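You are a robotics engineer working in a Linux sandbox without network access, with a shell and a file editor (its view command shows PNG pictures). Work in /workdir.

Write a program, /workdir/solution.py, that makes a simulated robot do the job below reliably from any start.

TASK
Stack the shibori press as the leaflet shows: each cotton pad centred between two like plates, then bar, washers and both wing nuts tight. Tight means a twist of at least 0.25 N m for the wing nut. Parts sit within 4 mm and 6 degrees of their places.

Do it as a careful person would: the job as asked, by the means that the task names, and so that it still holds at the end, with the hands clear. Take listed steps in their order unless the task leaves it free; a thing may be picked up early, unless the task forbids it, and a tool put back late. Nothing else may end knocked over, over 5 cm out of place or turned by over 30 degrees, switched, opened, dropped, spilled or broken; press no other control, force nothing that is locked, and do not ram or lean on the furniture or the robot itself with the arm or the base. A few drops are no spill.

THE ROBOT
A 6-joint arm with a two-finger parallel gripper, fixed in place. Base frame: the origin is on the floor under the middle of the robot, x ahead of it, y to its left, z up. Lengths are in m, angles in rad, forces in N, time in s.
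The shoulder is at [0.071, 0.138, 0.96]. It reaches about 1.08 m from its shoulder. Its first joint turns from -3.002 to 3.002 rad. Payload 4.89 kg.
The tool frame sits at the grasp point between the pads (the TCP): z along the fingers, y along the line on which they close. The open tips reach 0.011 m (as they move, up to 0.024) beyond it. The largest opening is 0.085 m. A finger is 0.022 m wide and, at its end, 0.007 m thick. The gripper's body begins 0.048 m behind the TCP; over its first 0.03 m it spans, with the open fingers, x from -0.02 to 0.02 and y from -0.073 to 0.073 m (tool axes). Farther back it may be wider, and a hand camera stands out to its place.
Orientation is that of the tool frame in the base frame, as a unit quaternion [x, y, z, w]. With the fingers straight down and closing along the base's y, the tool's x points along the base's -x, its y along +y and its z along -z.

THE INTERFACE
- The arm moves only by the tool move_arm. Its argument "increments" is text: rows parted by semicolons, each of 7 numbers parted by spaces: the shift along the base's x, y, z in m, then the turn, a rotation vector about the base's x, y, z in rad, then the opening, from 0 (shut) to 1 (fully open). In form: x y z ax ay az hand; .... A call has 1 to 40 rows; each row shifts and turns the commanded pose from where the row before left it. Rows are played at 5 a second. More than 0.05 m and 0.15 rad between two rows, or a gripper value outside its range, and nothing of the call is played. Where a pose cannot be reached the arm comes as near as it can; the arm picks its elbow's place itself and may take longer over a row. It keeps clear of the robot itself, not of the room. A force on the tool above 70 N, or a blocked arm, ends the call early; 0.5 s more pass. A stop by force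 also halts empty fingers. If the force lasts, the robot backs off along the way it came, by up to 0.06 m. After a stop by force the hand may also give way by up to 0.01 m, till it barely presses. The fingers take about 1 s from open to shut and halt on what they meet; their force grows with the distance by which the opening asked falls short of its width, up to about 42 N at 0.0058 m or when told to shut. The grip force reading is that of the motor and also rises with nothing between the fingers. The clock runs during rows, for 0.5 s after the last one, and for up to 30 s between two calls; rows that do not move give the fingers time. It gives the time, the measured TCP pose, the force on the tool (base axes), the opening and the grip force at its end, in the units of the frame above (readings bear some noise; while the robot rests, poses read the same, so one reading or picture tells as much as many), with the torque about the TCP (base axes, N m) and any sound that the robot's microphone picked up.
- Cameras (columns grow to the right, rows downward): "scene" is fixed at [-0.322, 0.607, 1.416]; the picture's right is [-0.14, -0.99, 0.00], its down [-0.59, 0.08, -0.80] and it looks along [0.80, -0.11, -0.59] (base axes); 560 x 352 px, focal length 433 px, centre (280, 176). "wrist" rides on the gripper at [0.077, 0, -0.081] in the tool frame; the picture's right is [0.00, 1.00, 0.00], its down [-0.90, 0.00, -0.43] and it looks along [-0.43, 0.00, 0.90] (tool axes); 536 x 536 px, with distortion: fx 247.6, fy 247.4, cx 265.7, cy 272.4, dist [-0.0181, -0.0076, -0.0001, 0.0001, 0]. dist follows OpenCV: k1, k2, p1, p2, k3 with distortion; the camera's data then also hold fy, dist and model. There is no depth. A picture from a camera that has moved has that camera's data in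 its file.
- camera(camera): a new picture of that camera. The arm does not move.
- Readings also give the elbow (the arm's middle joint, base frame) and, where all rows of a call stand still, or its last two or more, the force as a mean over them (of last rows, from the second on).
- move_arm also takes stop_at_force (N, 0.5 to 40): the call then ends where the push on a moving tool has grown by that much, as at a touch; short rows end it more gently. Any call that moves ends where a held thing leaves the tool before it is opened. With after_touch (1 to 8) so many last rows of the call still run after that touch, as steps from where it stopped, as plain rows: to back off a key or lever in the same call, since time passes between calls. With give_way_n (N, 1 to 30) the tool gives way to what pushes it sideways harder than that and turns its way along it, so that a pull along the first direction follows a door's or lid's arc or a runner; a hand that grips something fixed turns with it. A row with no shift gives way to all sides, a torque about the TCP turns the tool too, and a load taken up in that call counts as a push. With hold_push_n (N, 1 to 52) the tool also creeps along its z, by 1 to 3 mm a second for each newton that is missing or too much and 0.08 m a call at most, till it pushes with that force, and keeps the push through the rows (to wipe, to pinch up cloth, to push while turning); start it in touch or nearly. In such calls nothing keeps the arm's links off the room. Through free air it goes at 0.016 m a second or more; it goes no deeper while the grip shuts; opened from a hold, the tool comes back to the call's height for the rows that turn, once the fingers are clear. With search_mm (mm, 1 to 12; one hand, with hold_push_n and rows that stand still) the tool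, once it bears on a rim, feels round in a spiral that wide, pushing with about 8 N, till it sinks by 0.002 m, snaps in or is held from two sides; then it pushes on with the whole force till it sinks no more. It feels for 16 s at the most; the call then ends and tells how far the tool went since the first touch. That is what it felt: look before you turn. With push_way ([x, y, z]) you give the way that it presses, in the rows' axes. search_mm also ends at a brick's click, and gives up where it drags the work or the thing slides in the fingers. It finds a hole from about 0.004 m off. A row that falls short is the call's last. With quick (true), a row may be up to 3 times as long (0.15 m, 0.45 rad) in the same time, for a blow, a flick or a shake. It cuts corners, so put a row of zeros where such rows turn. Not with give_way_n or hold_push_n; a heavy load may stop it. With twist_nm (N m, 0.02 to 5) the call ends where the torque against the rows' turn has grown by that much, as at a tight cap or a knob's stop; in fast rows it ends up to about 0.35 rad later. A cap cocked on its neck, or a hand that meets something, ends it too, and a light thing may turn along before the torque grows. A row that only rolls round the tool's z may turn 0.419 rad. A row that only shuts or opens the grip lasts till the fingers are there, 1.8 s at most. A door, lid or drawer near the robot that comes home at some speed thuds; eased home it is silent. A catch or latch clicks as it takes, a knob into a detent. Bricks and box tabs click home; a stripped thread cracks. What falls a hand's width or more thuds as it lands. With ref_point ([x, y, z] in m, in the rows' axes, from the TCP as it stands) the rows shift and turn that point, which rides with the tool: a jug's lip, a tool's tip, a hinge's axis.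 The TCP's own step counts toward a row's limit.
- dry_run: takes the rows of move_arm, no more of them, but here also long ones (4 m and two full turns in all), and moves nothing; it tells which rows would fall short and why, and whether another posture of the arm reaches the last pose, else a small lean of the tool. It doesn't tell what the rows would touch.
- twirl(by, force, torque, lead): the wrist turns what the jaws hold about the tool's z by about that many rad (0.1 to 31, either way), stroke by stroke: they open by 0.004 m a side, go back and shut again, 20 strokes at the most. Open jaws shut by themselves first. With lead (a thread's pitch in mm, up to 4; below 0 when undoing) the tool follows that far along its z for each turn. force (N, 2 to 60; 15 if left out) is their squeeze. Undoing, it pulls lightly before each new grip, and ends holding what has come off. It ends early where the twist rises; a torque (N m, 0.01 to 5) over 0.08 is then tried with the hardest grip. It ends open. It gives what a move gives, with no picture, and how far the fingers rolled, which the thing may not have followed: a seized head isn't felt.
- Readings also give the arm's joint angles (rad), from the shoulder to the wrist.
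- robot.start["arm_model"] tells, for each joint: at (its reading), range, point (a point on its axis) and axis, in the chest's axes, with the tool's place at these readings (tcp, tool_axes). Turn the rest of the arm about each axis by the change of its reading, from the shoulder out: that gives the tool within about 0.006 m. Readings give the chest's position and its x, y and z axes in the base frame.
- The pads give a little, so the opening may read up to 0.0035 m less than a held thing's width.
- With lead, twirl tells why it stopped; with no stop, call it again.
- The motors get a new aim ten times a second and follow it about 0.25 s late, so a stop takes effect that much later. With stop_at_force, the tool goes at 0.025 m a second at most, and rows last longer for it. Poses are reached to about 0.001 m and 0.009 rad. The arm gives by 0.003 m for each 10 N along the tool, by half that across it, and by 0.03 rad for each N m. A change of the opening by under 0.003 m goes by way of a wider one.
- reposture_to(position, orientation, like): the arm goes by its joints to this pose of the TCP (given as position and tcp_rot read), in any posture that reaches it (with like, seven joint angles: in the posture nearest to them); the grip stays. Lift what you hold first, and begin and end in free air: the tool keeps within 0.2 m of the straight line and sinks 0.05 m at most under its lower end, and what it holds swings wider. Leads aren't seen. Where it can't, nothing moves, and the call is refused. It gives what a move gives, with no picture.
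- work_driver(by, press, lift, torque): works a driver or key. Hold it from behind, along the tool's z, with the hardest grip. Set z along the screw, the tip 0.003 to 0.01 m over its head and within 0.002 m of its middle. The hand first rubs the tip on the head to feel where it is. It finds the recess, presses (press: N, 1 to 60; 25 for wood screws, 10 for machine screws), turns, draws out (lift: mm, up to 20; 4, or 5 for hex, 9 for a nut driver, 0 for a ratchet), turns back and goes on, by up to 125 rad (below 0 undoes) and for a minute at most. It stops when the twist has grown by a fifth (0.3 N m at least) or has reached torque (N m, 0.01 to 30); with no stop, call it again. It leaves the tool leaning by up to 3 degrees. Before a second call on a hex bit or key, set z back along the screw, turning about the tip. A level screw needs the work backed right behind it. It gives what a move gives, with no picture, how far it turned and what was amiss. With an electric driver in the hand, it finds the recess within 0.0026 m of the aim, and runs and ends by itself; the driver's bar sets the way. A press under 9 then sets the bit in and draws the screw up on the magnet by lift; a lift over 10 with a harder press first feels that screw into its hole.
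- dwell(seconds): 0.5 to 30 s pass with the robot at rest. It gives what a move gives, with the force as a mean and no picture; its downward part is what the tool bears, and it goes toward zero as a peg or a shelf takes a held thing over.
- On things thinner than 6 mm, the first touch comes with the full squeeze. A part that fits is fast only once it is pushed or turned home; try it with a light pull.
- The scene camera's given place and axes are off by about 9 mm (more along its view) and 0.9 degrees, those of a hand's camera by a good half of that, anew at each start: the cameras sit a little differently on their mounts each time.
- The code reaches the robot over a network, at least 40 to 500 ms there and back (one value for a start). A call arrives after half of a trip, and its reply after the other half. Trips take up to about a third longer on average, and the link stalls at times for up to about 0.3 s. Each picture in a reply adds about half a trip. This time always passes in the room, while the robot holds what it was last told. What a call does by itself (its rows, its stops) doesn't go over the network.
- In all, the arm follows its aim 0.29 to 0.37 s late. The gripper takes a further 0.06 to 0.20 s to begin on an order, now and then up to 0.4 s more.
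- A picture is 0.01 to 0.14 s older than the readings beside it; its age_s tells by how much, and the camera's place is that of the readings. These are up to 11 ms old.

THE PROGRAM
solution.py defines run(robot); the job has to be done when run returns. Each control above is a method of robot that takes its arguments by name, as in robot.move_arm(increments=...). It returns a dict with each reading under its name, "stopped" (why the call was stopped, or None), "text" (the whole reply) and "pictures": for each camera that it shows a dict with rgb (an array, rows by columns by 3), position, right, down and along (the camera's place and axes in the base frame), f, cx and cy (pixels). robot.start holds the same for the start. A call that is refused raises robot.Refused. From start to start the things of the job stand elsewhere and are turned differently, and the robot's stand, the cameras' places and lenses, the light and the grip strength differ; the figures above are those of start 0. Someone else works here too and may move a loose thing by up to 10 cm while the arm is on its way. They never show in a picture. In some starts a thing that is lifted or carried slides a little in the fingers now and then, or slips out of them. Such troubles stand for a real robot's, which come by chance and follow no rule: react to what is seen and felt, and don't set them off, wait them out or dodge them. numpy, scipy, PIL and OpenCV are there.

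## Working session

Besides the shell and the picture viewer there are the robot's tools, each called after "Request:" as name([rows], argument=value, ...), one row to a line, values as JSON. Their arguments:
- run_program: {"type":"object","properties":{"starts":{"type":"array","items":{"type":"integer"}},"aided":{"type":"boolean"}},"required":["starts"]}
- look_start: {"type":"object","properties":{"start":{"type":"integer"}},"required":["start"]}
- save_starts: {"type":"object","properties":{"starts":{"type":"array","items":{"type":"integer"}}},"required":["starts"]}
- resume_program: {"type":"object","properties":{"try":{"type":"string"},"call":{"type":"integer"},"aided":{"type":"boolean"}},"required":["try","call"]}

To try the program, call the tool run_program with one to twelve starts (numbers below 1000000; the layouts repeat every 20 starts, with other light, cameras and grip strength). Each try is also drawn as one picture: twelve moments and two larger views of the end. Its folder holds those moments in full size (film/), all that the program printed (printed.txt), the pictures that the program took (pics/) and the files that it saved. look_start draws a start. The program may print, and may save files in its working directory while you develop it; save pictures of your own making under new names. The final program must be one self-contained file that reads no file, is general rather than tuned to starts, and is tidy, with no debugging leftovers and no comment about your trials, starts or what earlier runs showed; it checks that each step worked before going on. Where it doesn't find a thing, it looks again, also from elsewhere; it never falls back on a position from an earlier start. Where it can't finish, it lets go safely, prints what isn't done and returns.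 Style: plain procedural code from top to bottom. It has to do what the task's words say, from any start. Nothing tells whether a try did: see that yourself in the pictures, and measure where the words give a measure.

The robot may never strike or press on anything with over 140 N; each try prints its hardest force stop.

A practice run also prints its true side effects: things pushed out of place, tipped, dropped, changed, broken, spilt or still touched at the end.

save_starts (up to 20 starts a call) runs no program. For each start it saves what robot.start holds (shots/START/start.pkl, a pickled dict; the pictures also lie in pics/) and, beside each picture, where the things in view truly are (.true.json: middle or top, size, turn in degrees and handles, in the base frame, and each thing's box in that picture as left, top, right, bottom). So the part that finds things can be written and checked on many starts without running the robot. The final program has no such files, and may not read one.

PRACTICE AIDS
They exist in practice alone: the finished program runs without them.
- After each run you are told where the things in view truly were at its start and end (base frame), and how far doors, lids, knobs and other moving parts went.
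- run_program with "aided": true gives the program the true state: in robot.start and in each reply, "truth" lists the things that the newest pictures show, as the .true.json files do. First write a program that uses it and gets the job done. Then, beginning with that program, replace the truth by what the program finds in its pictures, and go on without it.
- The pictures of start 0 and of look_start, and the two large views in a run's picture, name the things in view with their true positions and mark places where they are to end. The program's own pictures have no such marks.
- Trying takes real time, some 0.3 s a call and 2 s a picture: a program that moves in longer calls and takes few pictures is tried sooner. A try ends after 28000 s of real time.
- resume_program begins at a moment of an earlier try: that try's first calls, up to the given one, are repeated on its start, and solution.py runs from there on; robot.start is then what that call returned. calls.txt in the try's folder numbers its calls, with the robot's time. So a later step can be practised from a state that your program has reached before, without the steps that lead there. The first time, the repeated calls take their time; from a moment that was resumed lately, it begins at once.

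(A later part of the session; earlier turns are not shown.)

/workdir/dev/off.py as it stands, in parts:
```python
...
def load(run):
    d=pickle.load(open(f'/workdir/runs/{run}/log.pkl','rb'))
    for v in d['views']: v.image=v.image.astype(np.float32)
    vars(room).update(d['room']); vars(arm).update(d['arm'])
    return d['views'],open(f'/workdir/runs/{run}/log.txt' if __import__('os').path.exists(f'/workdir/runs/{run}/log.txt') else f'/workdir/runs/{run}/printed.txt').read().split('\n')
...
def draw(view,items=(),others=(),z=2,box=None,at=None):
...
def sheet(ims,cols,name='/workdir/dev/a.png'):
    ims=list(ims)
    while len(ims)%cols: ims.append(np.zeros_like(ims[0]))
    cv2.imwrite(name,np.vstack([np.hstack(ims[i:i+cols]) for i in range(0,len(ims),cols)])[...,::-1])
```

```bash
cd /workdir; sed -n 1030,1521p dev/main.py
```

```text
    settle(p, R, tolerance=0.001)
    if item.kind == 'washer' and abs(item.p[2] - room.level - REST_HEIGHT) > 0.002:
        # A washer that is off its rest is so thin that the fingertips have to touch what it lies on.
        lower(p[2] - 0.005, 0.001, 3)
    fingers(0)
    if not gripping(item.kind):
        return False
    # The fingers bring the part to their middle and square it up.
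    inside = arm.R.T @ (item.p - arm.p) * [1, 0, 1]
    twist = yaw_of(DOWN @ arm.R.T @ item.R)
    if item.kind == 'washer':
        twist = 0.0
    else:
        twist += min((wrap(-yaw - twist, np.pi) for yaw in m.yaws), key=abs)
    arm.held = thing(item.kind, inside, DOWN @ turn(twist * UP))
    return lift(item) and gripping(item.kind)


# ---------------------------------------------------------------- parts that lie badly

def flattest(kind, held_R):
    """The hand's lean, of those it can take near the bench, that brings a held part nearest to lying flat."""
    leans = product(np.linspace(-0.95, 0.6, 12), [0]) if kind == 'nut' else product(*[np.linspace(-0.45, 0.45, 7)] * 2)
    return max((hand(0, lean) @ turn([side, 0, 0]) for lean, side in leans), key=lambda R: (R @ held_R)[2, 2])


def spots_on(item):
    """Points along the item's middle at which the hand may take it, each with a cost for being off its centre."""
    m = KINDS[item.kind]
    if m.small:
        return [(item.p + height * item.R[:, 2], 0) for height in ((0.006, 0.014) if item.kind == 'nut' else (0.0015,))]
    shifts = (0, -0.015, 0.015, -0.03, 0.03, -0.042, 0.042, -0.056, 0.056, -0.07, 0.07)
    return [(item.p + item.R @ [x, 0, m.height / 2], 20 * abs(x)) for x in shifts[:5 if item.kind == 'pad' else None]]


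def clearest(options, things, unrest):
    """Of the options (cost, gap, p, R) the cheapest that is clear of the things, or None; unrest varies the choice."""
    chance = np.random.default_rng(unrest)
    costs = [cost + 0.3 * abs(wrist_turn(p, R)) + 0.3 * unrest * chance.random() for cost, _, p, R in options]
    best, least = None, np.inf
    for k in np.argsort(costs):
        _, gap, p, R = options[k]
        if costs[k] < least and abs(wrist_turn(p, R)) < 2.6 - 0.3 * tilt_of(R @ DOWN) and reachable(p, R):
            room_left = clearance(gap, p, R, things)
            cost = costs[k] + 300 * max(0.004 - room_left, 0)
            way_in = (p - back * R[:, 2] + up * UP for back, up in ((0.02, 0), (0.04, 0), (0.04, 0.03), (0.04, 0.06)))
            if room_left > 0 and cost < least and all(clearance(gap, q, R, things) > 0 for q in way_in):
                best, least = (gap, p, R), cost
    return best


def pinch(item, line, R):
    """The grips (cost, gap, p, R), at several depths, whose fingers go down along that line in that attitude."""
    section = (points_of(item) - line) @ R
    section = section[np.abs(section[:, 0]) < FINGER]
    left, right = section[:, 1].min(), section[:, 1].max()
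    sag = FINGER * abs(R[2, 0]) + ((right - left) / 2 + 0.017) * abs(R[2, 1]) - (left + right) / 2 * R[2, 1]
    deepest = min(section[:, 2].max() - 0.001, (floor_under(item) + 0.001 + sag - line[2]) / R[2, 2])
    for rise in range(5):
        between = section - [0, 0, deepest - 0.003 * rise]
        between = between[between[:, 2] < 0]
        if len(between) < 6:
            return
        low, high = between[:, 1].min(), between[:, 1].max()
        touches = [between[np.abs(between[:, 1] - y) < 0.0015].mean(0) for y in (low, high)]
        bite = min(min(-z, FINGER - abs(x)) for x, _, z in touches)
        skew = np.linalg.norm((touches[1] - touches[0])[::2]) / max(high - low, 0.003)
        if bite > 0.002 and high - low < FULL_GAP - 0.012:
            p = line + R @ [0, (low + high) / 2, deepest - 0.003 * rise - tip_reach(high - low)]
            yield 4 * skew + 500 * max(0.005 - bite, 0) + 0.1 * rise, min(high - low + 0.016, FULL_GAP), p, R


def pinches(item):
    """The grips (cost, gap, p, R) on a part that lies any way up; those that let it be laid flat cost less."""
    along = np.cross(item.R[:, 2], UP) if item.kind == 'washer' else item.R[:, 0]
    if KINDS[item.kind].small:
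        attitudes = product(np.arange(16) * np.pi / 8, (0, -0.3, 0.3, -0.6, 0.6, -0.95), [0])
        asides = (0, -0.007, 0.007)
    else:
        attitudes, asides = product((0, np.pi), (0, -0.3, 0.3), (0, -0.2, 0.2, -0.4, 0.4, -0.6, 0.6)), (0,)
    options = []
    for swing, lean, side in attitudes:
        R = hand(np.arctan2(along[1], along[0]) + swing, lean) @ turn([side, 0, 0])
        effort = 3 * tilt_of(flattest(item.kind, R.T @ item.R) @ R.T @ item.R) + 0.5 * abs(lean) + abs(side)
        for (spot, off_centre), aside in product(spots_on(item), asides):
            options += [(effort + off_centre + cost, *grip) for cost, *grip in pinch(item, spot + aside * R[:, 0], R)]
    return options


def way_out(item):
    """The shortest level shift that takes a part past the other things to where it can be gripped squarely."""
    ways = [heading(yaw_of(item.R) + angle) for angle in np.arange(8) * np.pi / 4]
    for length in np.arange(0.02, 0.19, 0.02):
        ways = [way for way in ways if not any(overlaps(thing(item.kind, item.p + length * way, item.R), other)
                                               for other in surroundings())]
        for way in ways:
            flat = thing(item.kind, np.r_[(item.p + length * way)[:2], room.level], turn(yaw_of(item.R) * UP))
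            if not lies_badly(flat):
                return (length + 0.008) * way
    return 0.04 * unit((item.p - room.press.p) * [1, 1, 0])


def drag(item, unrest):
    """Presses the shut fingertips on a part that is too hemmed in to be gripped, and draws it out."""
    points, shift, options = points_of(item), way_out(item), []
    for (spot, cost), swing, lean in product(spots_on(item), np.arange(8) * np.pi / 4, (0, -0.3, 0.3, -0.6, 0.6)):
        R = hand(yaw_of(item.R) + swing, lean)
        top = points[np.linalg.norm((points - spot)[:, :2], axis=1) < 0.03, 2].max()
        p = np.r_[spot[:2], top] - tip_reach(0) * R[:, 2] - FINGER * np.sign(lean) * R[:, 0]
        options.append((cost + abs(lean), 0, p, R))
    passed = [thing(other.kind, other.p - s * shift, other.R) for other in surroundings() for s in (0, 0.3, 0.6, 1)]
    choice = clearest(options, passed, unrest) or clearest(options, surroundings(), unrest)
    if choice:
        arm.gap, p, R = choice
        if travel(p - 0.04 * R[:, 2], R):
            move((p - 0.008 * R[:, 2], R), step=0.005, stop_at_force=6)
        if np.linalg.norm(arm.p - p) < 0.012 and lower(p[2] - 0.025, 0.002, 4):
            count = int(np.ceil(np.linalg.norm(shift) / 0.012))
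            for step in [np.zeros(3)] + [shift / count] * count:
                pushed = play([np.r_[step / 3, 0, 0, 0]] * 3, hold_push_n=6, push_way=[0, 0, -1])
                if not pushed or np.hypot(*arm.reading['contact_force'][:2]) > 11:
                    break
        move((arm.p + 0.02 * UP, arm.R), step=0.005)


def shift_aside(item, unrest):
    """Takes a part that lies badly to a free spot, or at least draws it out to where it can be gripped."""
    choice = clearest(pinches(item), surroundings() + [item], unrest)
    if not choice:
        return drag(item, unrest)
    arm.gap, p, R = choice
    if travel(p - 0.04 * R[:, 2], R):
        move((p - 0.008 * R[:, 2], R), step=0.005, stop_at_force=6)
        settle(p - 0.008 * R[:, 2], R, tolerance=0.0008)
        move((p, R), step=0.003, stop_at_force=6)
    if np.linalg.norm(arm.p - p) < 0.006:
        fingers(0)
        arm.held = thing(item.kind, arm.R.T @ (item.p - arm.p), arm.R.T @ item.R)
        free = move((p - 0.04 * R[:, 2], R), step=0.005, stop_at_force=10) and lift(item)
        if free and arm.reading['finger_gap'] > 0.001:
            set_aside()


def lies_badly(item):
    """Whether the item is too steep, or too hemmed in, for a square grip."""
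    p, R, gap = grip_pose(item)
    return tilt_of(item.R) > STEEP or clearance(gap, p + 0.002 * UP, R, surroundings()) < 0.001


def set_aside():
    """Lays the held part down, as flat as the hand can bring it, where a plate has been taken away."""
    attitude = flattest(arm.held.kind, arm.held.R)
    attitude = turn(-yaw_of(attitude @ arm.held.R) * UP) @ attitude
    others = cKDTree(np.vstack([points_of(other) for other in [room.press] + room.loose])[:, :2])
    options = []
    for rests, swing in product(room.rests, np.arange(0, 8, 1 if KINDS[arm.held.kind].small else 4) * np.pi / 4):
        R = turn(swing * UP) @ rests.R @ attitude
        points = points_of(arm.held) @ R.T
        p = rests.p - np.r_[points.mean(0)[:2], points[:, 2].min()]
        free = min(others.query((p + points)[:, :2])[0].min(), 0.04)
        free += min(clearance(FULL_GAP, p, R, [room.press, room.leaflet] + room.stack + room.loose), 0.03)
        wrist = abs(wrist_turn(p, R))
        cost = 0.2 * wrist - 100 * free + apart(p, arm.p) - R[:, 2] @ heading(room.yaw + np.pi / 2)
        options.append((cost + 100 * (wrist > 2.3 or not reachable(p + 0.2 * UP, R)), p, R))
    _, p, R = min(options, key=lambda option: option[0])
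    travel(p + 0.03 * UP, R)
    if arm.reading['finger_gap'] > 0.001:
        lower(p[2] - 0.03, 0.002, 4)
    fingers(arm.reading['finger_gap'] + 0.025)


# ---------------------------------------------------------------- stacking

def place_of(index):
    """Where that part of the order belongs."""
    kind, along = ORDER[index]
    height = SLAB_HEIGHT + sum(KINDS[below].height for below, x in ORDER[:index] if x in (0, along))
    return thing(kind, room.press.p + room.press.R @ [along, 0, height], room.press.R)


def tool_for(goal, height):
    """The tool's pose that holds the part over its goal, with its underside at that height."""
    R = goal.R @ arm.held.R.T
    if goal.kind == 'nut':
        R = turn((np.pi / 2 - wrist_turn(goal.p, R)) * UP) @ R
    elif abs(wrist_turn(goal.p, R)) > np.pi / 2:
        R = turn(np.pi * UP) @ R
    return np.array([goal.p[0], goal.p[1], height]) - R @ arm.held.p, R


def measure_held():
    """Finds the held part, which may have slid or tipped in the fingers; returns the view that shows it, or None."""
    p, R = arm.p, arm.R
    for swing in (0.0, 0.8, -0.8):
        if swing:
            move((p, turn(swing * UP) @ R))
        view = look()
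        expected, view.held = view.held, None
        slid = [swung(thing(expected.kind, expected.p + sag * arm.R[:, 2], expected.R), arm.p + 0.015 * arm.R[:, 2],
                      angle * arm.R[:, 1]) for sag, angle in product((0, 0.005), (-0.3, -0.15, 0, 0.15, 0.3))]
        view.held = item = candidates(expected, view, 0.02, [], slid)[0]
        if item.support > 0.47:
            arm.held = thing(item.kind, arm.R.T @ (item.p - arm.p), arm.R.T @ item.R)
            return view
    return None


def enter_rods(goal, feel):
    """Brings the held part's holes down over the tips of the rods; False if it sits on them."""
    tips = room.level + ROD_HEIGHT
    p, R = tool_for(goal, tips + 0.003)
    move((p, R), step=0.004, stop_at_force=5)
    settle(p, R, 0.0 if KINDS[goal.kind].small else ROD)
    lower(p[2] - 0.009, 0.001, 4)
    if held_part().p[2] > tips - 0.003 and feel and gripping(goal.kind):
        play([], rest=5, hold_push_n=6, search_mm=3)
    return held_part().p[2] < tips - 0.003


def place(index):
    """Carries the held part to the press and sets it down in its place; False if that failed."""
    kind = ORDER[index][0]
    tips = room.level + ROD_HEIGHT
    for attempt in range(4):
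        goal = place_of(index)
        travel(*tool_for(goal, tips + 0.02))
        view = measure_held() if gripping(kind) else None
        if not view:
            return False
        if not press_unmoved(view, room.stack):
            find_press([view], room.stack)
            continue
        p, R = tool_for(goal, goal.p[2] + 0.004)
        move((np.r_[p[:2], arm.p[2]], R))
        if kind == 'pad':
            move((p, R), step=0.005, stop_at_force=6)
            settle(p, R, 0.03, 0.0007)
        elif not enter_rods(goal, feel=attempt > 0 or KINDS[kind].small):
            continue
        seat = tips - THREAD_START if kind == 'nut' else goal.p[2]
        for _ in range(3):
            if gripping(kind) and held_part().p[2] > seat + 0.002:
                lower(arm.p[2] - (held_part().p[2] - seat) - 0.003, 0.003, 5)
        if not gripping(kind) or held_part().p[2] < seat + 0.004:
            return gripping(kind)
    return False


def inspect(goal):
    """Looks from several sides for a part at or near its goal on the press; returns it as it lies, or None."""
    below = [item for item in room.stack if item is not goal]
    arm.gap = FULL_GAP
    for swing in (0.0, 1.0, -0.6):
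        wrist = wrap(yaw_of(room.press.R) - bearing(goal.p), np.pi)
        R = hand(bearing(goal.p) + wrist - swing * np.sign(wrist))
        travel(np.r_[goal.p[:2], room.level + CARRY_HEIGHT] - 0.02 * R[:, 0], R)
        view = look()
        if swing == 0 and not press_unmoved(view, below + [goal]):
            find_press([view], below + [goal])
            continue
        others = [room.press] + below
        for item in candidates(goal, view, 0.03, others):
            if item.p[2] > goal.p[2] - 0.005 and confirmed(item, [view], others):
                return item
    return None


# ---------------------------------------------------------------- the wing nuts

def twist():
    """The twist that the nut still returns when the hand has come to rest."""
    play([], rest=10)
    return arm.reading['moment'][2]


def yielding():
    """A shift that takes off some of the sideways force on the hand."""
    return 0.35 * COMPLIANCE * np.array(arm.reading['contact_force']) * [1, 1, 0]


def roll(angle, shift, **options):
    count = int(np.ceil(abs(angle) / 0.3))
    return play([np.r_[shift, 0, 0, angle] / count] * count, **options)


def regrip():
    """Lets go of the nut, goes back by half a turn and takes hold of it again."""
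    shift = yielding()
    fingers(KINDS['nut'].width + 0.012)
    roll(np.pi, shift, rest=1)
    fingers(0)


def advance(nut, angle, **options):
    """Turns the gripped nut on by up to that angle; False if it is not in the fingers or the turn was cut short."""
    if wrist_turn(arm.p, arm.R) < -1.2:
        regrip()
    if arm.reading['finger_gap'] < HUB - 0.004:
        return False
    before = wrist_turn(arm.p, arm.R)
    angle = min(angle, before + np.pi / 2)
    whole = roll(-angle, yielding() - angle * LEAD * UP, **options)
    turned = before - wrist_turn(arm.p, arm.R)
    nut.p, nut.R = nut.p - turned * LEAD * UP, turn(-turned * UP) @ nut.R
    return whole


def run_down(nut, seat):
    """Turns the gripped nut briskly until it is at its seat or begins to bear."""
    for _ in range(30):
        free = (nut.p[2] - seat) / LEAD
        if free < 0.3 or not advance(nut, free, twist_nm=SNUG):
            return


def tighten(nut, limit):
    """Turns the gripped nut gently, by a turn at most; True once it returns that twist."""
    for _ in range(80):
        if arm.reading['moment'][2] > limit and twist() > limit:
            return True
        if not advance(nut, 0.08):
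            break
    return False


def grip_nut(index):
    """Checks a nut that sits on its rod and takes hold of its hub, with the wings along the pads."""
    nut = room.stack[index]
    seen = inspect(nut)
    if not seen or not arrived(seen, place_of(index)):
        return False
    nut.p, nut.R = np.r_[place_of(index).p[:2], nut.p[2]], turn(yaw_of(seen.R) * UP)
    middle = bearing(nut.p) + 0.5
    R = hand(middle + wrap(yaw_of(nut.R) - middle, np.pi))
    p = nut.p + (0.0035 + tip_reach(HUB)) * UP
    arm.gap = KINDS['nut'].width + 0.012
    if not travel(p + 0.022 * UP, R):
        return False
    move((p, R), step=0.003, stop_at_force=6)
    settle(p, R, tolerance=0.0006)
    fingers(0)
    return abs(arm.reading['finger_gap'] - HUB) < 0.004


def tighten_both():
    """Tightens the nuts in turn and in stages, so that the bar stays level, until each is tight after the other."""
    tight = 0
    for visit in range(16):
        index = len(ORDER) - 2 + visit % 2
        nut, limit = room.stack[index], STAGES[min(visit // 2, len(STAGES) - 1)]
        held = grip_nut(index)
        if held:
            run_down(nut, place_of(index).p[2])
        tight = tight + 1 if held and tighten(nut, limit) and limit == STAGES[-1] else 0
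        let_go()
        if tight == 3:
            return
    raise RuntimeError('the wing nuts could not be tightened')


# ---------------------------------------------------------------- the job

def fetch(item, index):
    """Picks the item up and puts it on the press; returns where it should be now, or None if it did not get there."""
    if not pick(item):
        return None
    if not place(index):
        if gripping(item.kind):
            set_aside()
        return None
    goal = place_of(index)
    if item.kind == 'nut':
        nut = thing('nut', np.r_[goal.p[:2], room.level + ROD_HEIGHT - THREAD_START], held_part().R)
        run_down(nut, goal.p[2])
        return nut
    return goal


def arrived(item, goal):
    """Whether the item is where it belongs. A nut only has to be on its rod."""
    if item.kind == 'nut':
        return apart(item.p, goal.p) < 0.003 and item.p[2] < room.level + ROD_HEIGHT - 0.008
    return in_place(item, goal)


def pad_on_top():
    return len(room.stack) > 0 and room.stack[-1].kind == 'pad'


def pad_in_place(index, views):
    """Whether a pad in the stack, which no rods hold, still lies where it belongs."""
    goal = place_of(index)
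    others = [room.press] + room.stack[:index] + room.stack[index + 1:]
    guesses = [swung(goal, goal.p + goal.R @ [x, y, 0], angle * UP)
               for x, y, angle in [(0, 0, 0), *product((-0.03, 0.03), (-0.03, 0.03), (-0.1, 0.1))]]
    for guess in guesses:
        fit([guess], views, FLAT, others, reaches=(5, 3, 2, 2))
    pad = max(guesses, key=lambda item: item.support)
    return pad.support > 0.33 and apart(pad.p, goal.p) < 0.003 and abs(wrap(yaw_of(pad.R) - yaw_of(goal.R))) < 0.055


def take_off():
    """Takes the uppermost part off the press and lays it aside."""
    item = room.stack.pop()
    for attempt in range(4):
        if pick(item):
            set_aside()
        let_go()
        spot = arm.p
        if not inspect(place_of(len(room.stack))):
            return examine(item.kind, spot, [], attempt)
    raise RuntimeError('the %s could not be taken off again' % KINDS[item.kind].name)


def check_pads():
    """Looks at the stacked pads from the sides, and unstacks down to one that twice shows out of its place."""
    suspects = [index for index, item in enumerate(room.stack) if item.kind == 'pad']
    for round_number in range(2):
        if suspects:
            views = views_around(room.press.p, round_number)
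            if not press_unmoved(views[0], room.stack):
                find_press(views, room.stack)
            suspects = [index for index in suspects if not pad_in_place(index, views)]
    if suspects:
        while len(room.stack) > suspects[0] + 1:
            take_off()
        examine('pad', room.press.p, [room.stack.pop()], 0)
    return not suspects


def stack_next():
    """Gets the next part into its place, finding it anew whenever it has moved or slipped."""
    index = len(room.stack)
    kind, tried = ORDER[index][0], []
    for attempt in range(12):
        if missing(kind):
            find_again(kind, attempt)
        item = next((item for item in room.loose if item.kind == kind), None)
        if not item or missing(kind) and attempt < 3:
            continue
        on_press = apart(item.p, room.press.p) < 0.1 and item.p[2] > room.level + SLAB_HEIGHT / 2
        if attempt and not on_press and not KINDS[kind].small and not check_pads():
            return
        room.loose = [other for other in room.loose if other is not item]
        if not arrived(item, place_of(index)):
            failures = sum(apart(item.p, spot) < 0.005 for spot in tried)
            tried.append(item.p)
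            goal = None
            if lies_badly(item) or failures > 1 and not KINDS[kind].small:
                shift_aside(item, min(attempt, 5))
            elif on_press and pad_on_top():
                if pick(item):
                    set_aside()
            else:
                goal = fetch(item, index)
            let_go()
            item = inspect(goal) if goal else None
        if item and arrived(item, place_of(index)):
            room.stack.append(item)
            if kind == 'bar':
                check_pads()
            return
        examine(kind, arm.p, [item] if item else [], attempt)
    raise RuntimeError('the %s could not be put in its place' % KINDS[kind].name)


def run(robot):
    vars(arm).update(robot=robot, gap=FULL_GAP, held=None)
    vars(room).update(mount=np.zeros(6), grey=None, press=None, level=None, stack=[], loose=[])
    note(robot.start)
    measure_arm(robot.start)
    arm.eye = arm.R.T @ (np.array(robot.start['pictures']['wrist']['position']) - arm.p)
    try:
        find_bench()
        views = calibrate()
        find_press(views, [])
        take_stock(views)
        for _ in range(3 * len(ORDER)):
            if still_to_do():
                stack_next()
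        if still_to_do():
            raise RuntimeError('a pad keeps shifting')
        tighten_both()
        print('The press is stacked and both wing nuts are tight.')
    except (RuntimeError, robot.Refused) as trouble:
        left = [KINDS[kind].name for kind in still_to_do()]
        print('Not done: %s. Still to do: %s.' % (trouble, ', '.join(left + ['tightening the wing nuts'])))
    if room.level is not None:
        if arm.held and gripping(arm.held.kind) and held_part().p[2] > room.level + ROD_HEIGHT:
            set_aside()
        let_go()
        move((arm.p + 0.08 * UP, arm.R))
```

```bash
cd /workdir; cat dev/tail.py; cat dev/lg.sh; cat dev/resume.py; cat dev/off.py; cat dev/ed.py; cat dev/dropbuild.sh; cat dev/b3.py
```

```text
# ---- development logging
import pickle as _pk, time as _tm
np.set_printoptions(suppress=True, linewidth=220, precision=1)
_views = []
_lines = []
def _t(it):
    if it is None: return 'None'
    return '%s(%.1f %.1f %.1f y%.1f t%.1f s%.2f)' % (it.kind, *(it.p * 1e3), np.degrees(yaw_of(it.R)), np.degrees(tilt_of(it.R)), it.support)
def _log(*a):
    _lines.append(' '.join(['%6.1f' % arm.reading['clock'], *map(str, a)]))
def _hook(name, after):
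    f = globals()[name]
    def g(*a, **k):
        r = f(*a, **k); after(r, *a, **k); return r
    globals()[name] = g
def _state():
    r = arm.reading
    return 'p%s F%s M%s gap%.1f %s' % (arm.p * 1e3, np.array(r['contact_force']), r['moment'], r['finger_gap'] * 1e3, (r['stopped'] or '')[:60])
def _held():
    h = arm.held
    return 'none' if not h else '%s rot%s' % (h.p * 1e3, np.degrees(rotvec(DOWN @ h.R)))
def _look(r, *a, **k):
    c = SimpleNamespace(**vars(r)); c.image = np.clip(np.round(r.image), 0, 255).astype(np.uint8)
    _views.append(c); _log('   pic', len(_views) - 1)
_hook('look', _look)
_hook('find_bench', lambda r: _log('bench', room.centre * 1e3, np.degrees(room.yaw)))
_hook('calibrate', lambda r: _log('mount', room.mount * 1e3, 'bench', room.centre * 1e3))
_hook('find_press', lambda r, v, o: _log('PRESS', _t(room.press)))
_hook('take_stock', lambda r, v: _log('STOCK', *map(_t, room.loose)))
_hook('confirmed', lambda r, it, v, o=(): _log('   conf', _t(it), r) if len(v) <= 4 and room.press else None)
_hook('pick', lambda r, it: _log('pick' if r else 'PICK FAILED', _t(it), _state(), _held()))
_hook('measure_held', lambda r: _log('  held' if r else '  HELD NOT SEEN', _held(), r and 's%.2f' % r.held.support))
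_hook('press_unmoved', lambda r, v, o: None if r else _log('  PRESS MOVED'))
_hook('settle', lambda r, p, R, *a, **k: _log('   settle', (p - arm.p) * 1e3, np.degrees(rotvec(R @ arm.R.T)), _state()))
_hook('lower', lambda r, *a: _log('   lower', r, _state()))
_hook('enter_rods', lambda r, *a, **k: _log('  entered' if r else '  NOT ENTERED', _state()))
_hook('place', lambda r, i: _log('place' if r else 'PLACE FAILED', i, _state(), 'z-goal %.1f' % ((held_part().p[2] - place_of(i).p[2]) * 1e3)))
_hook('inspect', lambda r, g: _log('inspect', len(room.stack), _t(r), None if r is None else (room.press.R.T @ (r.p - g.p) * 1e3, bool(in_place(r, g)))))
_hook('twist', lambda r: _log('   twist %.3f wrist %.2f' % (r, wrist_turn(arm.p, arm.R))))
_hook('roll', lambda r, a, *b, **k: _log('   roll %.2f w%.2f' % (a, wrist_turn(arm.p, arm.R)), _state()) if a < 0 else None)
_hook('run_down', lambda r, n, *a: _log('run_down', _t(n), _state()))
_hook('tighten', lambda r, n, *a: _log('tighten', r, _t(n), _state()))
_hook('find_again', lambda r, k, n: _log('AGAIN', k, n, *map(_t, room.loose)))
_hook('lumps', lambda r, k, v, c, h, cell: _log('  lumps', k, [(len(p), p.mean(0) * 1e3) for p in r]))
_hook('identify', lambda r, k, v, s, h: _log('  EXAMINE', k, s * 1e3, len(_views) - 4, _t(r), [_t(x) for x in h]))
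_hook('clearest', lambda r, o, t, u: _log('  clearest', len(o), r and (round(r[0] * 1e3), r[1] * 1e3, r[2][:, 2] * 100)))
_hook('check_pads', lambda r: _log('check_pads', r, len(room.stack)))
_hook('pad_in_place', lambda r, i, v: _log('  pad_in_place', i, r))
_hook('take_off', lambda r: _log('take_off', len(room.stack)))
_hook('way_out', lambda r, i: _log('  way_out', r * 1e3))
for _n in ('grip_nut', 'set_aside', 'regrip', 'shift_aside', 'drag'):
    _hook(_n, lambda r, *a, _n=_n: _log(_n, r, _state()))
_hook('play', lambda r, *a, **k: _log('   STOP', arm.reading['stopped'][:100]) if not r and not k else None)
_hook('note', lambda r, reading: _log('   SOUND', reading.get('sound')) if reading.get('sound') else None)
def _pads(views):
    out = []
    for i in (1, 4, 7):
        if i < len(room.stack):
            g = place_of(i); p = thing('pad', g.p, g.R)
            fit([p], views, FLAT, [room.press] + room.stack[:i] + room.stack[i + 1:], reaches=(5, 3, 2, 2))
            out.append('%s %.1f s%.2f' % ((g.R.T @ (p.p - g.p) * 1e3)[:2], np.degrees(wrap(yaw_of(p.R) - yaw_of(g.R))), p.support))
    return out
_hook('pad_in_place', lambda r, i, v: _log('  PADS', *_pads(v)) if i == 1 else None)
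_hook('tighten_both', lambda r: _log('  PADS END', *_pads(views_around(room.press.p, 0))))
_run = run
def run(robot):
    try:
        _run(robot)
    finally:
        open('log.txt', 'w').write('\n'.join(_lines) + '\n')
        _pk.dump(dict(views=_views, room=vars(room), arm={k: v for k, v in vars(arm).items() if k != 'robot'}), open('log.pkl', 'wb'))
        print([l[:22] for l in _lines if 'DROPPED' in l])
        print('end', arm.reading['clock'], [l[:24] for l in _lines if 'FAILED' in l or 'NOT ' in l or 'MOVED' in l][:8])
# usage: lg.sh RUN T0 T1 [extra grep -v]
awk -v a=$2 -v b=$3 '$1>=a && $1<=b' /workdir/runs/$1/log.txt | grep -v "settle\|   roll\|${4:-zzzz}" | sed -E 's/ M\[[^]]*\]//; s/  +/ /g; s/stopped in row/ST/' | cut -c1-${5:-170}
"""usage: resume.py RUN BODYFILE [extra files] -> solution.py that restores the state saved by RUN and runs body()"""
import sys,pickle,base64,re
run,body=sys.argv[1:3]
d=pickle.load(open(f'/workdir/runs/{run}/log.pkl','rb'))
stock=[l for l in open(f'/workdir/runs/{run}/log.txt') if 'STOCK' in l][0]
items=[(k,float(a)/1e3,float(b)/1e3,float(c)/1e3,float(y)) for k,a,b,c,y in re.findall(r'(\w+)\((\S+) (\S+) (\S+) y(\S+)',stock)]
blob=base64.b64encode(pickle.dumps(dict(room=d['room'],arm=d['arm'],stock=items))).decode()
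src=open('/workdir/dev/main.py').read()
src+='''

import pickle as _p0, base64 as _b0
_STATE=_p0.loads(_b0.b64decode(%r))
def _rewind(n):
    stock=[thing(k,[a,b,c],turn(np.radians(y)*UP)) for k,a,b,c,y in _STATE['stock']]
    room.rests=[thing('rests',[*i.p[:2],room.level],i.R) for i in stock if i.kind in PLATES]; room.leaflet=thing('leaflet',room.centre,turn(room.yaw*UP))
    room.stack=room.stack[:n]
    stock.sort(key=lambda i: apart(i.p,room.press.p))
    for k,_ in ORDER[:n]: stock.pop([i.kind for i in stock].index(k))
    room.loose=stock
'''%blob+open(body).read()+'''
def run(robot):
    vars(room).update(_STATE['room']); vars(arm).update(_STATE['arm']); arm.robot=robot; arm.held=None
    note(robot.start); arm.gap=arm.reading['finger_gap']
    try: body()
    except RuntimeError as e: print(e); _log('ERROR',e)
'''
for f in sys.argv[3:]: src+=open(f).read()
src+=open('/workdir/dev/tail.py').read()
open('/workdir/solution.py','w').write(src)
import sys,pickle,re,numpy as np,cv2
sys.path.insert(0,'/workdir/dev')
import main as M
from main import *
np.set_printoptions(suppress=True,linewidth=220,precision=1)
def load(run):
    d=pickle.load(open(f'/workdir/runs/{run}/log.pkl','rb'))
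    for v in d['views']: v.image=v.image.astype(np.float32)
    vars(room).update(d['room']); vars(arm).update(d['arm'])
    return d['views'],open(f'/workdir/runs/{run}/log.txt' if __import__('os').path.exists(f'/workdir/runs/{run}/log.txt') else f'/workdir/runs/{run}/printed.txt').read().split('\n')
def T(it):
    if it is None: return 'None'
    return '%s(%.1f %.1f %.1f y%.1f t%.1f s%.2f)' % (it.kind, *(it.p * 1e3), np.degrees(yaw_of(it.R)), np.degrees(tilt_of(it.R)), it.support)
def draw(view,items=(),others=(),z=2,box=None,at=None):
    im=cv2.resize(np.clip(view.image,0,255).astype(np.uint8),None,fx=z,fy=z,interpolation=cv2.INTER_CUBIC)
    allu=[]
    for it in items:
        P,Tn=visible_edges(view,it,others)
        if len(P)==0: continue
        G,o,w=edge_offsets(view,P,Tn,2)
        for u,oo,ww in zip(pixels(view,P),o,w):
            u=(u+0.5)*z-0.5; allu.append(u)
            cv2.circle(im,(int(u[0]*16),int(u[1]*16)),14,(0,255,255) if ww>0.3 and abs(oo)<0.7 else (255,0,255),-1,cv2.LINE_AA,4)
    if at is not None: allu=[(pixels(view,np.array(at))+0.5)*z]
    if box and allu:
        c=(np.min(allu,0)+np.max(allu,0))/2
        im=cv2.getRectSubPix(im,box,tuple(float(x) for x in np.round(c)+0.5))
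    elif box: im=np.zeros((box[1],box[0],3),np.uint8)
    return im[::-1,::-1]
def sheet(ims,cols,name='/workdir/dev/a.png'):
    ims=list(ims)
    while len(ims)%cols: ims.append(np.zeros_like(ims[0]))
    cv2.imwrite(name,np.vstack([np.hstack(ims[i:i+cols]) for i in range(0,len(ims),cols)])[...,::-1])
s=open('/workdir/dev/main.py').read()
def rep(a,b,n=1):
    global s
    assert s.count(a)>=1,a
    assert n==0 or s.count(a)==n,(a,s.count(a))
    s=s.replace(a,b)
def between(a,b,new):
    global s
    i=s.index(a); j=s.index(b,i); s=s[:i]+new+s[j:]
def save():
    open('/workdir/dev/main.py','w').write(s)
    for k,l in enumerate(s.split('\n')):
        if len(l)>120: print('long',k+1,l[:60])
cd /workdir && (cat dev/main.py; echo; echo "$1"; cat dev/drop.py dev/tail.py) > solution.py && python3 -c "import solution"
def body():
    _rewind(8)
    room.loose=[x for x in room.loose if x.kind!='green']
    let_go()
    examine('green',arm.p,[],0)
    check_pads()
    for _ in range(12):
        if len(room.stack)<10: stack_next()
```

```bash
cd /workdir; cat dev/drop.py; sh dev/lg.sh 025_start51 330 700 "conf\|pic" 200
```

```text
# ---- practice only: let parts fall on the way
_drops = dict(_DROPS)
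_rng = None
_RANDOM = globals().get('_RANDOM', 0)
_P = np.array([0.6, 1, 0.6, 0.6, 1, 0.6, 0.6, 1, 0.6, 2, 2.5, 2.5, 2.5, 2.5])
_place0 = place
def place(index):
    global _rng
    if _rng is None:
        _rng = np.random.default_rng(_SEED + int(abs(room.press.p[0]) * 1e6) % 1000)
        for k in _rng.choice(14, _RANDOM, replace=False, p=_P / _P.sum()): _drops[k] = 1
    if _drops.get(index, 0) > 0:
        _drops[index] -= 1
        p, R = tool_for(place_of(index), room.level + ROD_HEIGHT + 0.02)
        f = _rng.uniform(*_SPAN)
        a, b = overhead(arm.p, arm.R), overhead(p, R)
        q = a[0] + max(f, 0) * (b[0] - a[0])
        w = wrist_turn(*a) + max(f, 0) * (wrist_turn(*b) - wrist_turn(*a))
        real = play
        def cut(steps, rest=0, **k):
            rows = [[*st, 0.0] for st in steps]
            for r in rows[-1:]: r[6] = min(1, (arm.reading['finger_gap'] + 0.008) / FULL_GAP)
            rows = rows[-39:] + [[0] * 6 + [rows[-1][6]]]
            note(arm.robot.move_arm(increments='; '.join(' '.join('%.6f' % v for v in r) for r in rows)))
            return False
        move(a)
        globals()['play'] = cut
        try: move((q, turn((bearing(q) + w - yaw_of(a[1] @ DOWN)) * UP) @ a[1]))
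        finally: globals()['play'] = real
        fingers(0)
        _log('DROPPED', index, 'f%.2f' % f, arm.p * 1e3)
        return False
    return _place0(index)
 349.3 DROPPED 3 f0.23 [426.2 690.8 952.1]
 349.3 PLACE FAILED 3 p[426.2 690.8 952.1] F[-0.1 0.7 0.9] gap0.1 z-goal 130.2
 367.2 lumps yellow [(7566, array([420.9, 694. , 769.2])), (25, array([440.3, 666.4, 877.2]))]
 367.2 EXAMINE yellow [426.1 690.8 954.1] 28 yellow(420.9 697.1 756.4 y118.3 t5.8 s0.91) []
 399.8 pad_in_place 1 True
 399.8 PADS [0.1 0.7] -0.5 s0.69
 399.8 check_pads True 3
 421.9 PICK FAILED yellow(420.9 697.1 756.4 y118.3 t5.8 s0.91) p[425. 675.5 957.4] F[-0.4 -0.5 -0.3] gap85.4 none
 435.1 lumps yellow [(5933, array([386.9, 662.9, 764.2]))]
 435.1 EXAMINE yellow [425. 675.5 957.4] 39 yellow(387.0 663.4 748.4 y115.8 t0.0 s0.90) []
 465.1 pad_in_place 1 True
 465.1 PADS [-0.1 0.6] -0.5 s0.72
 465.1 check_pads True 3
 486.4 PICK FAILED yellow(387.0 663.4 748.4 y115.8 t0.0 s0.90) p[380.7 663.3 778.9] F[-14.4 -6.8 14.7] gap28.8 none
 507.3 lumps yellow [(6594, array([391.6, 667.5, 766.8]))]
 507.3 EXAMINE yellow [383.3 659. 955.1] 48 yellow(394.5 668.9 748.4 y114.9 t0.0 s0.91) []
 537.9 PRESS MOVED
 553.4 PRESS base(522.0 573.8 748.4 y-133.6 t0.0 s0.00)
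 553.4 pad_in_place 1 True
 553.4 PADS [0.1 0.6] -0.6 s0.73
 553.4 check_pads True 3
 574.7 PICK FAILED yellow(394.5 668.9 748.4 y114.9 t0.0 s0.91) p[388. 668. 779.3] F[-15.7 -5.7 14.2] gap27.8 none
 596.0 lumps yellow [(6413, array([399.4, 673.2, 765.2]))]
 596.0 EXAMINE yellow [388.1 667.1 954.4] 60 yellow(401.6 674.6 748.4 y113.4 t0.0 s0.91) []
 630.4 PRESS MOVED
 646.3 PRESS base(528.6 576.3 748.4 y-134.3 t0.0 s0.00)
 646.3 pad_in_place 1 True
 646.3 PADS [0.2 0.5] -0.7 s0.71
 646.3 check_pads True 3
 667.0 PICK FAILED yellow(401.6 674.6 748.4 y113.4 t0.0 s0.91) p[393.8 673.3 778.5] F[-14.7 -5. 13.4] gap30.1 none
 687.1 lumps yellow [(6045, array([405.4, 677.9, 763.8]))]
 687.1 EXAMINE yellow [396.7 673.7 952.3] 72 yellow(406.8 678.9 748.4 y111.3 t0.0 s0.90) []
```

```bash
cd /workdir; grep STOCK runs/025_start51/log.txt; sh dev/lg.sh 025_start51 399 490 "zzz" 200; grep settle runs/025_start51/log.txt | awk '$1>400 && $1<490' | cut -c1-200; ls runs/025_start51 runs/025_start51/film; sed -n 1,5p runs/025_start51/calls.txt
```

```text
  76.4 STOCK bar(411.4 432.6 748.4 y-45.0 t0.0 s0.80) yellow(397.2 729.7 757.4 y-45.0 t0.0 s0.88) red(323.1 655.4 757.4 y-45.0 t0.0 s0.84) yellow(708.4 418.6 757.4 y-45.0 t0.0 s0.85) green(634.2 344.4 757.4 y-45.0 t0.0 s0.80) green(248.9 581.1 757.4 y-45.0 t0.0 s0.83) red(560.0 270.1 757.4 y-45.0 t0.0 s0.85) nut(320.5 834.2 748.4 y130.5 t0.0 s0.59) nut(245.3 782.8 748.4 y-44.7 t0.0 s0.63) washer(192.0 729.8 757.4 y-36.2 t0.0 s0.71) washer(142.3 680.3 757.4 y-46.6 t0.0 s0.73) pad(827.9 328.3 748.4 y44.9 t0.0 s0.66) pad(744.0 244.5 748.4 y45.0 t0.0 s0.76) pad(660.5 161.1 748.4 y45.0 t0.0 s0.72)
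 399.8 pic 35
 399.8 pad_in_place 1 True
 399.8 PADS [0.1 0.7] -0.5 s0.69
 399.8 check_pads True 3
 413.0 pic 36
 413.0 conf yellow(419.1 698.1 757.4 y120.9 t0.0 s0.07) False
 418.1 pic 37
 421.9 pic 38
 421.9 conf yellow(420.4 707.3 748.4 y111.9 t0.0 s0.08) False
 421.9 PICK FAILED yellow(420.9 697.1 756.4 y118.3 t5.8 s0.91) p[425. 675.5 957.4] F[-0.4 -0.5 -0.3] gap85.4 none
 424.9 pic 39
 428.3 pic 40
 431.7 pic 41
 435.1 pic 42
 435.1 lumps yellow [(5933, array([386.9, 662.9, 764.2]))]
 435.1 conf yellow(387.0 663.4 748.4 y115.8 t0.0 s0.90) True
 435.1 EXAMINE yellow [425. 675.5 957.4] 39 yellow(387.0 663.4 748.4 y115.8 t0.0 s0.90) []
 454.9 pic 43
 458.3 pic 44
 461.7 pic 45
 465.1 pic 46
 465.1 pad_in_place 1 True
 465.1 PADS [-0.1 0.6] -0.5 s0.72
 465.1 check_pads True 3
 478.4 pic 47
 478.4 conf yellow(386.9 663.8 748.4 y115.8 t0.0 s0.87) True
 486.4 PICK FAILED yellow(387.0 663.4 748.4 y115.8 t0.0 s0.90) p[380.7 663.3 778.9] F[-14.4 -6.8 14.7] gap28.8 none
 481.5    settle [ 0.3  0.3 -0.1] [-0.  -0.3  0.2] p[383.8 662.2 783.8] F[-0.1 -0.5  0.8] M[-0.02, -0.01, -0.02] gap70.6 
 484.3    settle [ 0.1 -0.3  0.1] [-0.3  0.3 -0.3] p[385.  663.2 772.6] F[0.8 0.6 0.2] M[0.03, -0.01, -0.02] gap70.6 
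runs/025_start51:
calls.txt
film
film.png
log.pkl
log.txt
pics
printed.txt
solution.py

runs/025_start51/film:
00_0s.png
01_24s.png
02_117s.png
03_151s.png
04_201s.png
05_287s.png
06_357s.png
07_527s.png
08_660s.png
09_845s.png
10_1196s.png
11_1297s.png
1 0.1 s camera
2 3.5 s move_arm
3 3.5 s camera
4 12.0 s move_arm
5 12.0 s camera
```

```bash
cd /workdir; cat > dev/u1.py <<'E'
from off import *
V,L=load('025_start51')
sheet([draw(V[i],z=1) for i in (28,36,37,39,47,48)],3)
E
cd dev; python3 u1.py
```

```text
(no output)
```

View /workdir/dev/a.png

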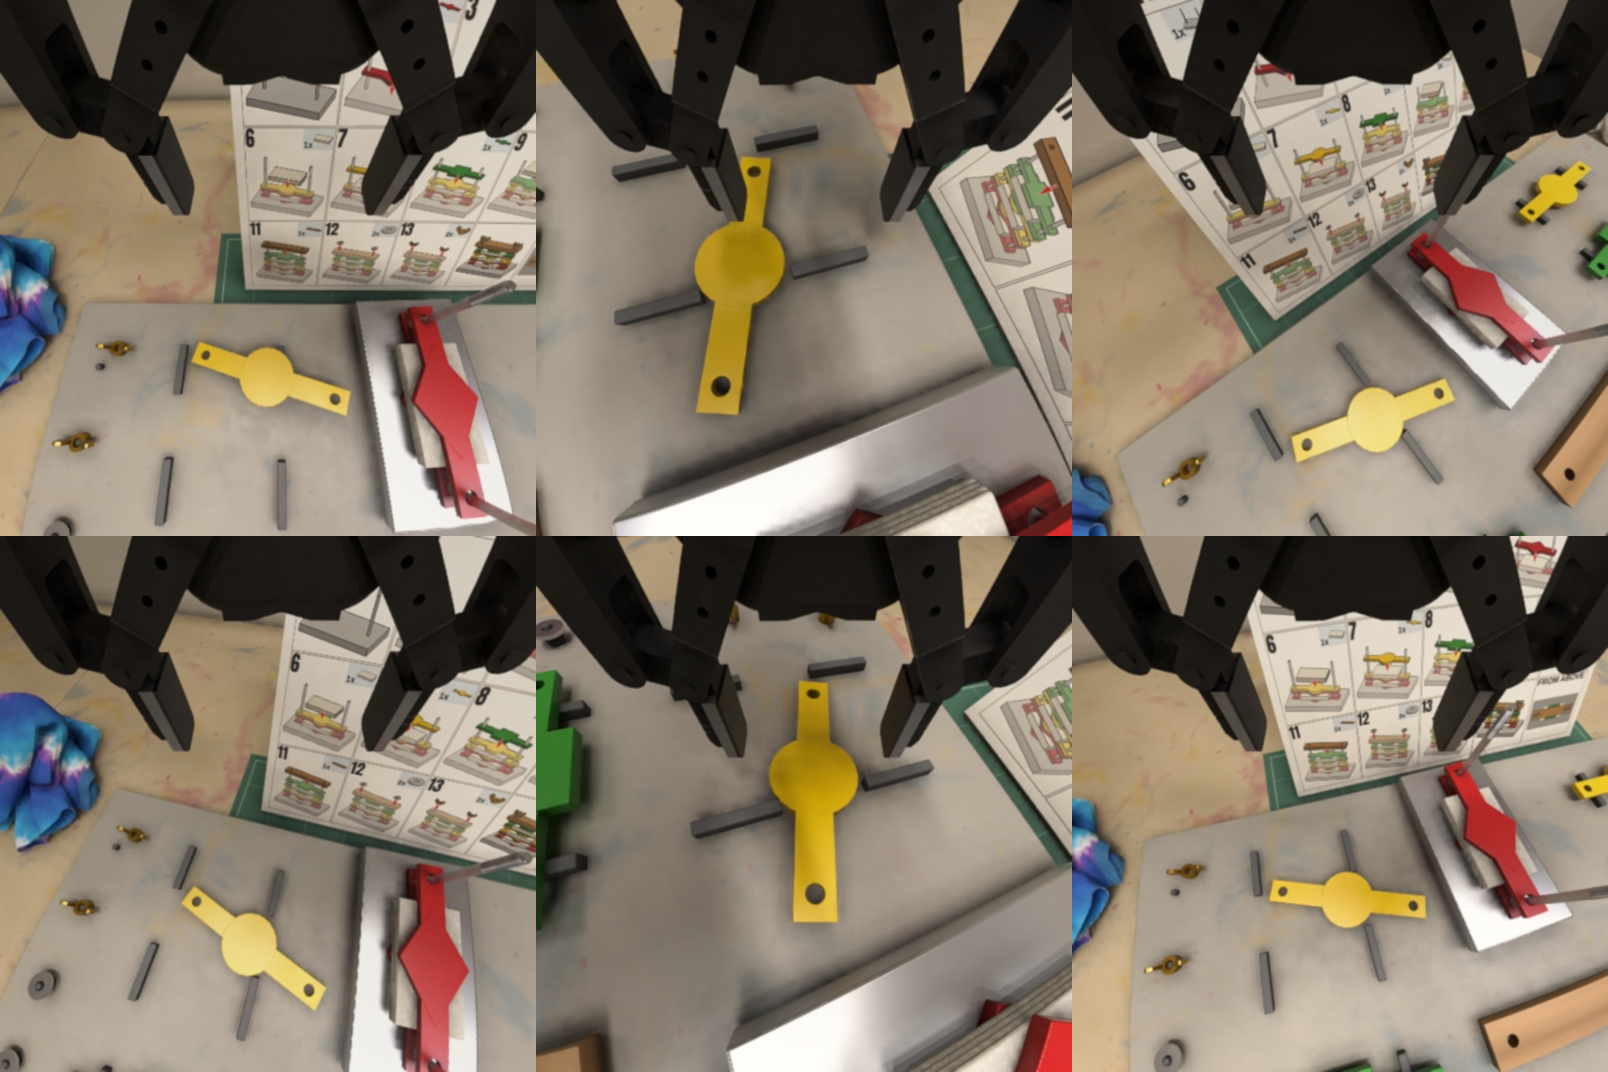

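```bash
cd /workdir; grep DROPPED runs/025_start53/log.txt; grep STOCK runs/025_start53/log.txt | cut -c1-900; sh dev/lg.sh 025_start53 1000 1700 "conf\|pic\|PADS\|pad_in" 190
```

```text
 199.0 DROPPED 1 f0.40 [601.7 397.3 954.7]
 428.7 DROPPED 4 f0.76 [556.2 520.8 952. ]
 667.0 DROPPED 7 f0.46 [558.6 366.  953.2]
 798.8 DROPPED 8 f0.90 [454.1 576.7 953.4]
1251.7 DROPPED 10 f0.40 [268.  707.7 953.5]
  79.5 STOCK bar(377.0 468.6 748.6 y-45.1 t0.0 s0.81) red(289.0 691.4 757.6 y-45.1 t0.0 s0.85) green(599.6 380.0 757.6 y-45.0 t0.0 s0.80) yellow(363.2 765.5 757.6 y-45.1 t0.0 s0.87) yellow(673.9 454.0 757.6 y-45.1 t0.0 s0.88) green(214.7 617.2 757.6 y-45.1 t0.0 s0.83) red(525.4 305.8 757.6 y-45.1 t0.0 s0.85) nut(221.6 802.3 748.6 y-41.7 t0.0 s0.66) nut(260.9 868.4 748.6 y-45.4 t0.0 s0.66) pad(708.8 279.9 748.6 y44.8 t0.0 s0.77) pad(792.9 363.8 748.6 y45.1 t0.0 s0.72) washer(158.0 766.1 757.6 y-49.0 t0.0 s0.72) washer(108.2 716.5 757.6 y-48.5 t0.0 s0.73) pad(625.8 197.1 748.6 y44.9 t0.0 s0.72)
1007.3 held [ 0.1 0.3 22.3] rot[-0.2 -0.4 0. ] s0.80
1017.5 lower True p[479.3 570.7 861. ] F[-1.2 0. 1.8] gap55.9 ST 3: the force on the tool changed by as much a
1017.5 place 7 p[479.3 570.7 861. ] F[-1.2 0. 1.8] gap55.9 ST 3: the force on the tool changed by as much a z-goal 0.1
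1025.1 inspect 7 pad(479.0 571.3 838.6 y-45.5 t0.0 s0.74) (array([-0.5, -0.3, 0. ]), True)
1057.3 held [ 0.1 0.5 22.3] rot[ 0.2 0.1 179.9] s0.87
1066.3 lower False p[479.4 571.7 914. ] F[-0.1 -0.5 -1.3] gap51.8 
1066.3 entered p[479.4 571.7 914. ] F[-0.1 -0.5 -1.3] gap51.8 
1070.2 lower False p[478.9 570.7 874. ] F[-0.1 -0.1 2.7] gap51.8 
1070.2 place 8 p[478.9 570.7 874. ] F[-0.1 -0.1 2.7] gap51.8 z-goal -0.9
1077.5 inspect 8 green(478.0 572.4 852.6 y-45.1 t0.0 s0.87) (array([-2. , -0.1, 0. ]), True)
1096.5 PICK FAILED bar(377.0 468.6 748.6 y-45.1 t0.0 s0.81) p[378.6 446.1 956.8] F[0.6 0. 0. ] gap84.8 none
1111.6 lumps bar [(8714, array([418.2, 413. , 768. ]))]
1111.6 EXAMINE bar [378.6 446.1 956.8] 91 bar(420.9 414.0 748.6 y-45.0 t0.0 s0.82) []
1146.9 check_pads True 9
1176.3 held [-0.5 0.2 24.9] rot[-0.4 -0.2 -0. ] s0.86
1190.4 lower False p[480.5 571. 917.8] F[-0.1 -0.5 0. ] gap35.8 
1190.4 entered p[480.5 571. 917.8] F[-0.1 -0.5 0. ] gap35.8 
1193.7 lower False p[479.7 571.4 884.9] F[ 0.1 -0.8 2.8] gap35.8 
1193.7 place 9 p[479.7 571.4 884.9] F[ 0.1 -0.8 2.8] gap35.8 z-goal -0.6
1200.8 inspect 9 bar(480.6 571.3 860.6 y-44.7 t0.0 s0.96) (array([0.5, 0.9, 0. ]), True)
1217.2 check_pads True 10
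1251.7 DROPPED 10 f0.40 [268. 707.7 953.5]
1251.7 PLACE FAILED 10 p[268. 707.7 953.5] F[ 0.4 -0.1 -0.3] gap0.1 z-goal 55.6
1271.8 EXAMINE washer [269.1 708.2 954.4] 107 washer(254.7 713.2 753.9 y-44.6 t24.8 s0.88) []
1271.8 clearest 72 (40, array([255.1, 712.7, 774. ]), array([ 0., 0., -100.]))
1309.4 shift_aside None p[255.6 712.6 778.9] F[0.1 0.7 0.1] gap0.1 ST 4: the held thing left the tool; the commande
1332.0 EXAMINE washer [255.1 711.9 955.1] 111 washer(118.9 730.9 757.6 y-42.3 t0.0 s0.75) []
1377.2 held [-0.7 -0.3 22.7] rot[-0.1 -0.1 -0.1] s0.73
1377.2 PRESS MOVED
1571.2 lower True p[363.1 764.7 773. ] F[ 0.2 -0.1 0.5] gap23.8 ST 18: the force on the tool changed by as much 
1573.5 set_aside None p[362.8 764.3 772.8] F[ 0.4 -0.3 -0.2] gap48.7 
```

```bash
cd /workdir; awk '$1>=1251 && $1<=1600' runs/025_start53/log.txt | sed -E 's/ M\[[^]]*\]//; s/  +/ /g' | cut -c1-200 | head -70; cat runs/025_start53/printed.txt | cut -c1-600; awk '$2>=1270 && $2<=1312' runs/025_start53/calls.txt
```

```text
1251.7 DROPPED 10 f0.40 [268. 707.7 953.5]
1251.7 PLACE FAILED 10 p[268. 707.7 953.5] F[ 0.4 -0.1 -0.3] gap0.1 z-goal 55.6
1260.0 pic 107
1264.0 pic 108
1267.8 pic 109
1271.8 pic 110
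1271.8 conf washer(254.7 713.2 753.9 y-44.6 t24.8 s0.88) True
1271.8 EXAMINE washer [269.1 708.2 954.4] 107 washer(254.7 713.2 753.9 y-44.6 t24.8 s0.88) []
1271.8 clearest 72 (40, array([255.1, 712.7, 774. ]), array([ 0., 0., -100.]))
1304.2 settle [ 0.1 -0.3 -0.2] [ 0.2 -0.2 -0. ] p[255. 713. 782.2] F[0.6 0.2 0. ] gap39.6 
1309.4 shift_aside None p[255.6 712.6 778.9] F[0.1 0.7 0.1] gap0.1 stopped in row 4: the held thing left the tool; the commande
1320.1 pic 111
1323.9 pic 112
1328.1 pic 113
1332.0 pic 114
1332.0 conf washer(118.9 730.9 757.6 y-42.3 t0.0 s0.75) True
1332.0 EXAMINE washer [255.1 711.9 955.1] 111 washer(118.9 730.9 757.6 y-42.3 t0.0 s0.75) []
1360.2 pic 115
1360.2 conf washer(119.1 731.3 757.6 y-41.7 t0.0 s0.61) True
1363.9 settle [ 0.1 -0.5 -0.3] [0. 0. 0.1] p[119. 731.8 788.7] F[ 0.2 -0.3 -0.1] gap37.7 
1366.9 settle [0.7 0.4 0.6] [0. 0. 0.1] p[118.4 730.9 780.3] F[0.3 0.3 0.3] gap37.7 
1370.7 pick washer(118.9 730.9 757.6 y-42.3 t0.0 s0.75) p[119.3 730.8 801.2] F[ 0.2 0.3 -0.3] gap23.7 [-0.8 -0. 22.7] rot[0. 0. 0.]
1377.2 pic 116
1377.2 held [-0.7 -0.3 22.7] rot[-0.1 -0.1 -0.1] s0.73
1377.2 PRESS MOVED
1377.2 conf base(158.4 506.9 748.6 y-45.1 t0.0 s0.42) True
1377.2 conf base(339.9 523.0 748.6 y-46.2 t0.0 s0.18) False
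1386.9 pic 117
1391.9 pic 118
1396.9 pic 119
1396.9 conf base(155.3 507.0 748.6 y-45.0 t0.0 s0.23) False
1403.5 pic 120
1408.4 pic 121
1413.4 pic 122
1413.4 conf base(479.6 572.8 748.6 y-45.1 t0.0 s0.22) False
1417.2 pic 123
1420.7 pic 124
1424.1 pic 125
1426.8 pic 126
1430.5 pic 127
1434.0 pic 128
1441.6 pic 129
1446.7 pic 130
1451.8 pic 131
1451.8 conf base(479.6 572.7 748.6 y-45.2 t0.0 s0.23) False
1455.6 pic 132
1459.2 pic 133
1463.0 pic 134
1468.2 pic 135
1471.7 pic 136
1475.4 pic 137
1483.7 pic 138
1488.7 pic 139
1493.9 pic 140
1493.9 conf base(479.5 572.8 748.6 y-44.9 t0.0 s0.22) False
1499.0 pic 141
1502.4 pic 142
1506.1 pic 143
1510.0 pic 144
1513.5 pic 145
1516.9 pic 146
1525.6 pic 147
1530.5 pic 148
1535.6 pic 149
1535.6 conf base(479.7 573.0 748.6 y-45.0 t0.0 s0.22) False
1539.5 pic 150
1542.9 pic 151
1546.6 pic 152
1549.2 pic 153
1552.9 pic 154
Not done: the press base was not found. Still to do: washer, washer, wing nut, wing nut, tightening the wing nuts.
[' 199.0 DROPPED 1 f0.40', ' 428.7 DROPPED 4 f0.76', ' 667.0 DROPPED 7 f0.46', ' 798.8 DROPPED 8 f0.90', '1251.7 DROPPED 10 f0.4']
end 1579.7 [' 199.0 PLACE FAILED 1 p[', ' 428.7 PLACE FAILED 4 p[', ' 667.0 PLACE FAILED 7 p[', ' 798.8 PLACE FAILED 8 p[', '1096.5 PICK FAILED bar(3', '1251.7 PLACE FAILED 10 p', '1377.2   PRESS MOVED']
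473 1271.8 s move_arm
474 1272.0 s camera
475 1294.6 s move_arm
476 1301.7 s move_arm
477 1304.2 s move_arm
478 1306.0 s move_arm
479 1308.1 s move_arm
480 1309.4 s move_arm
481 1311.4 s move_arm
```

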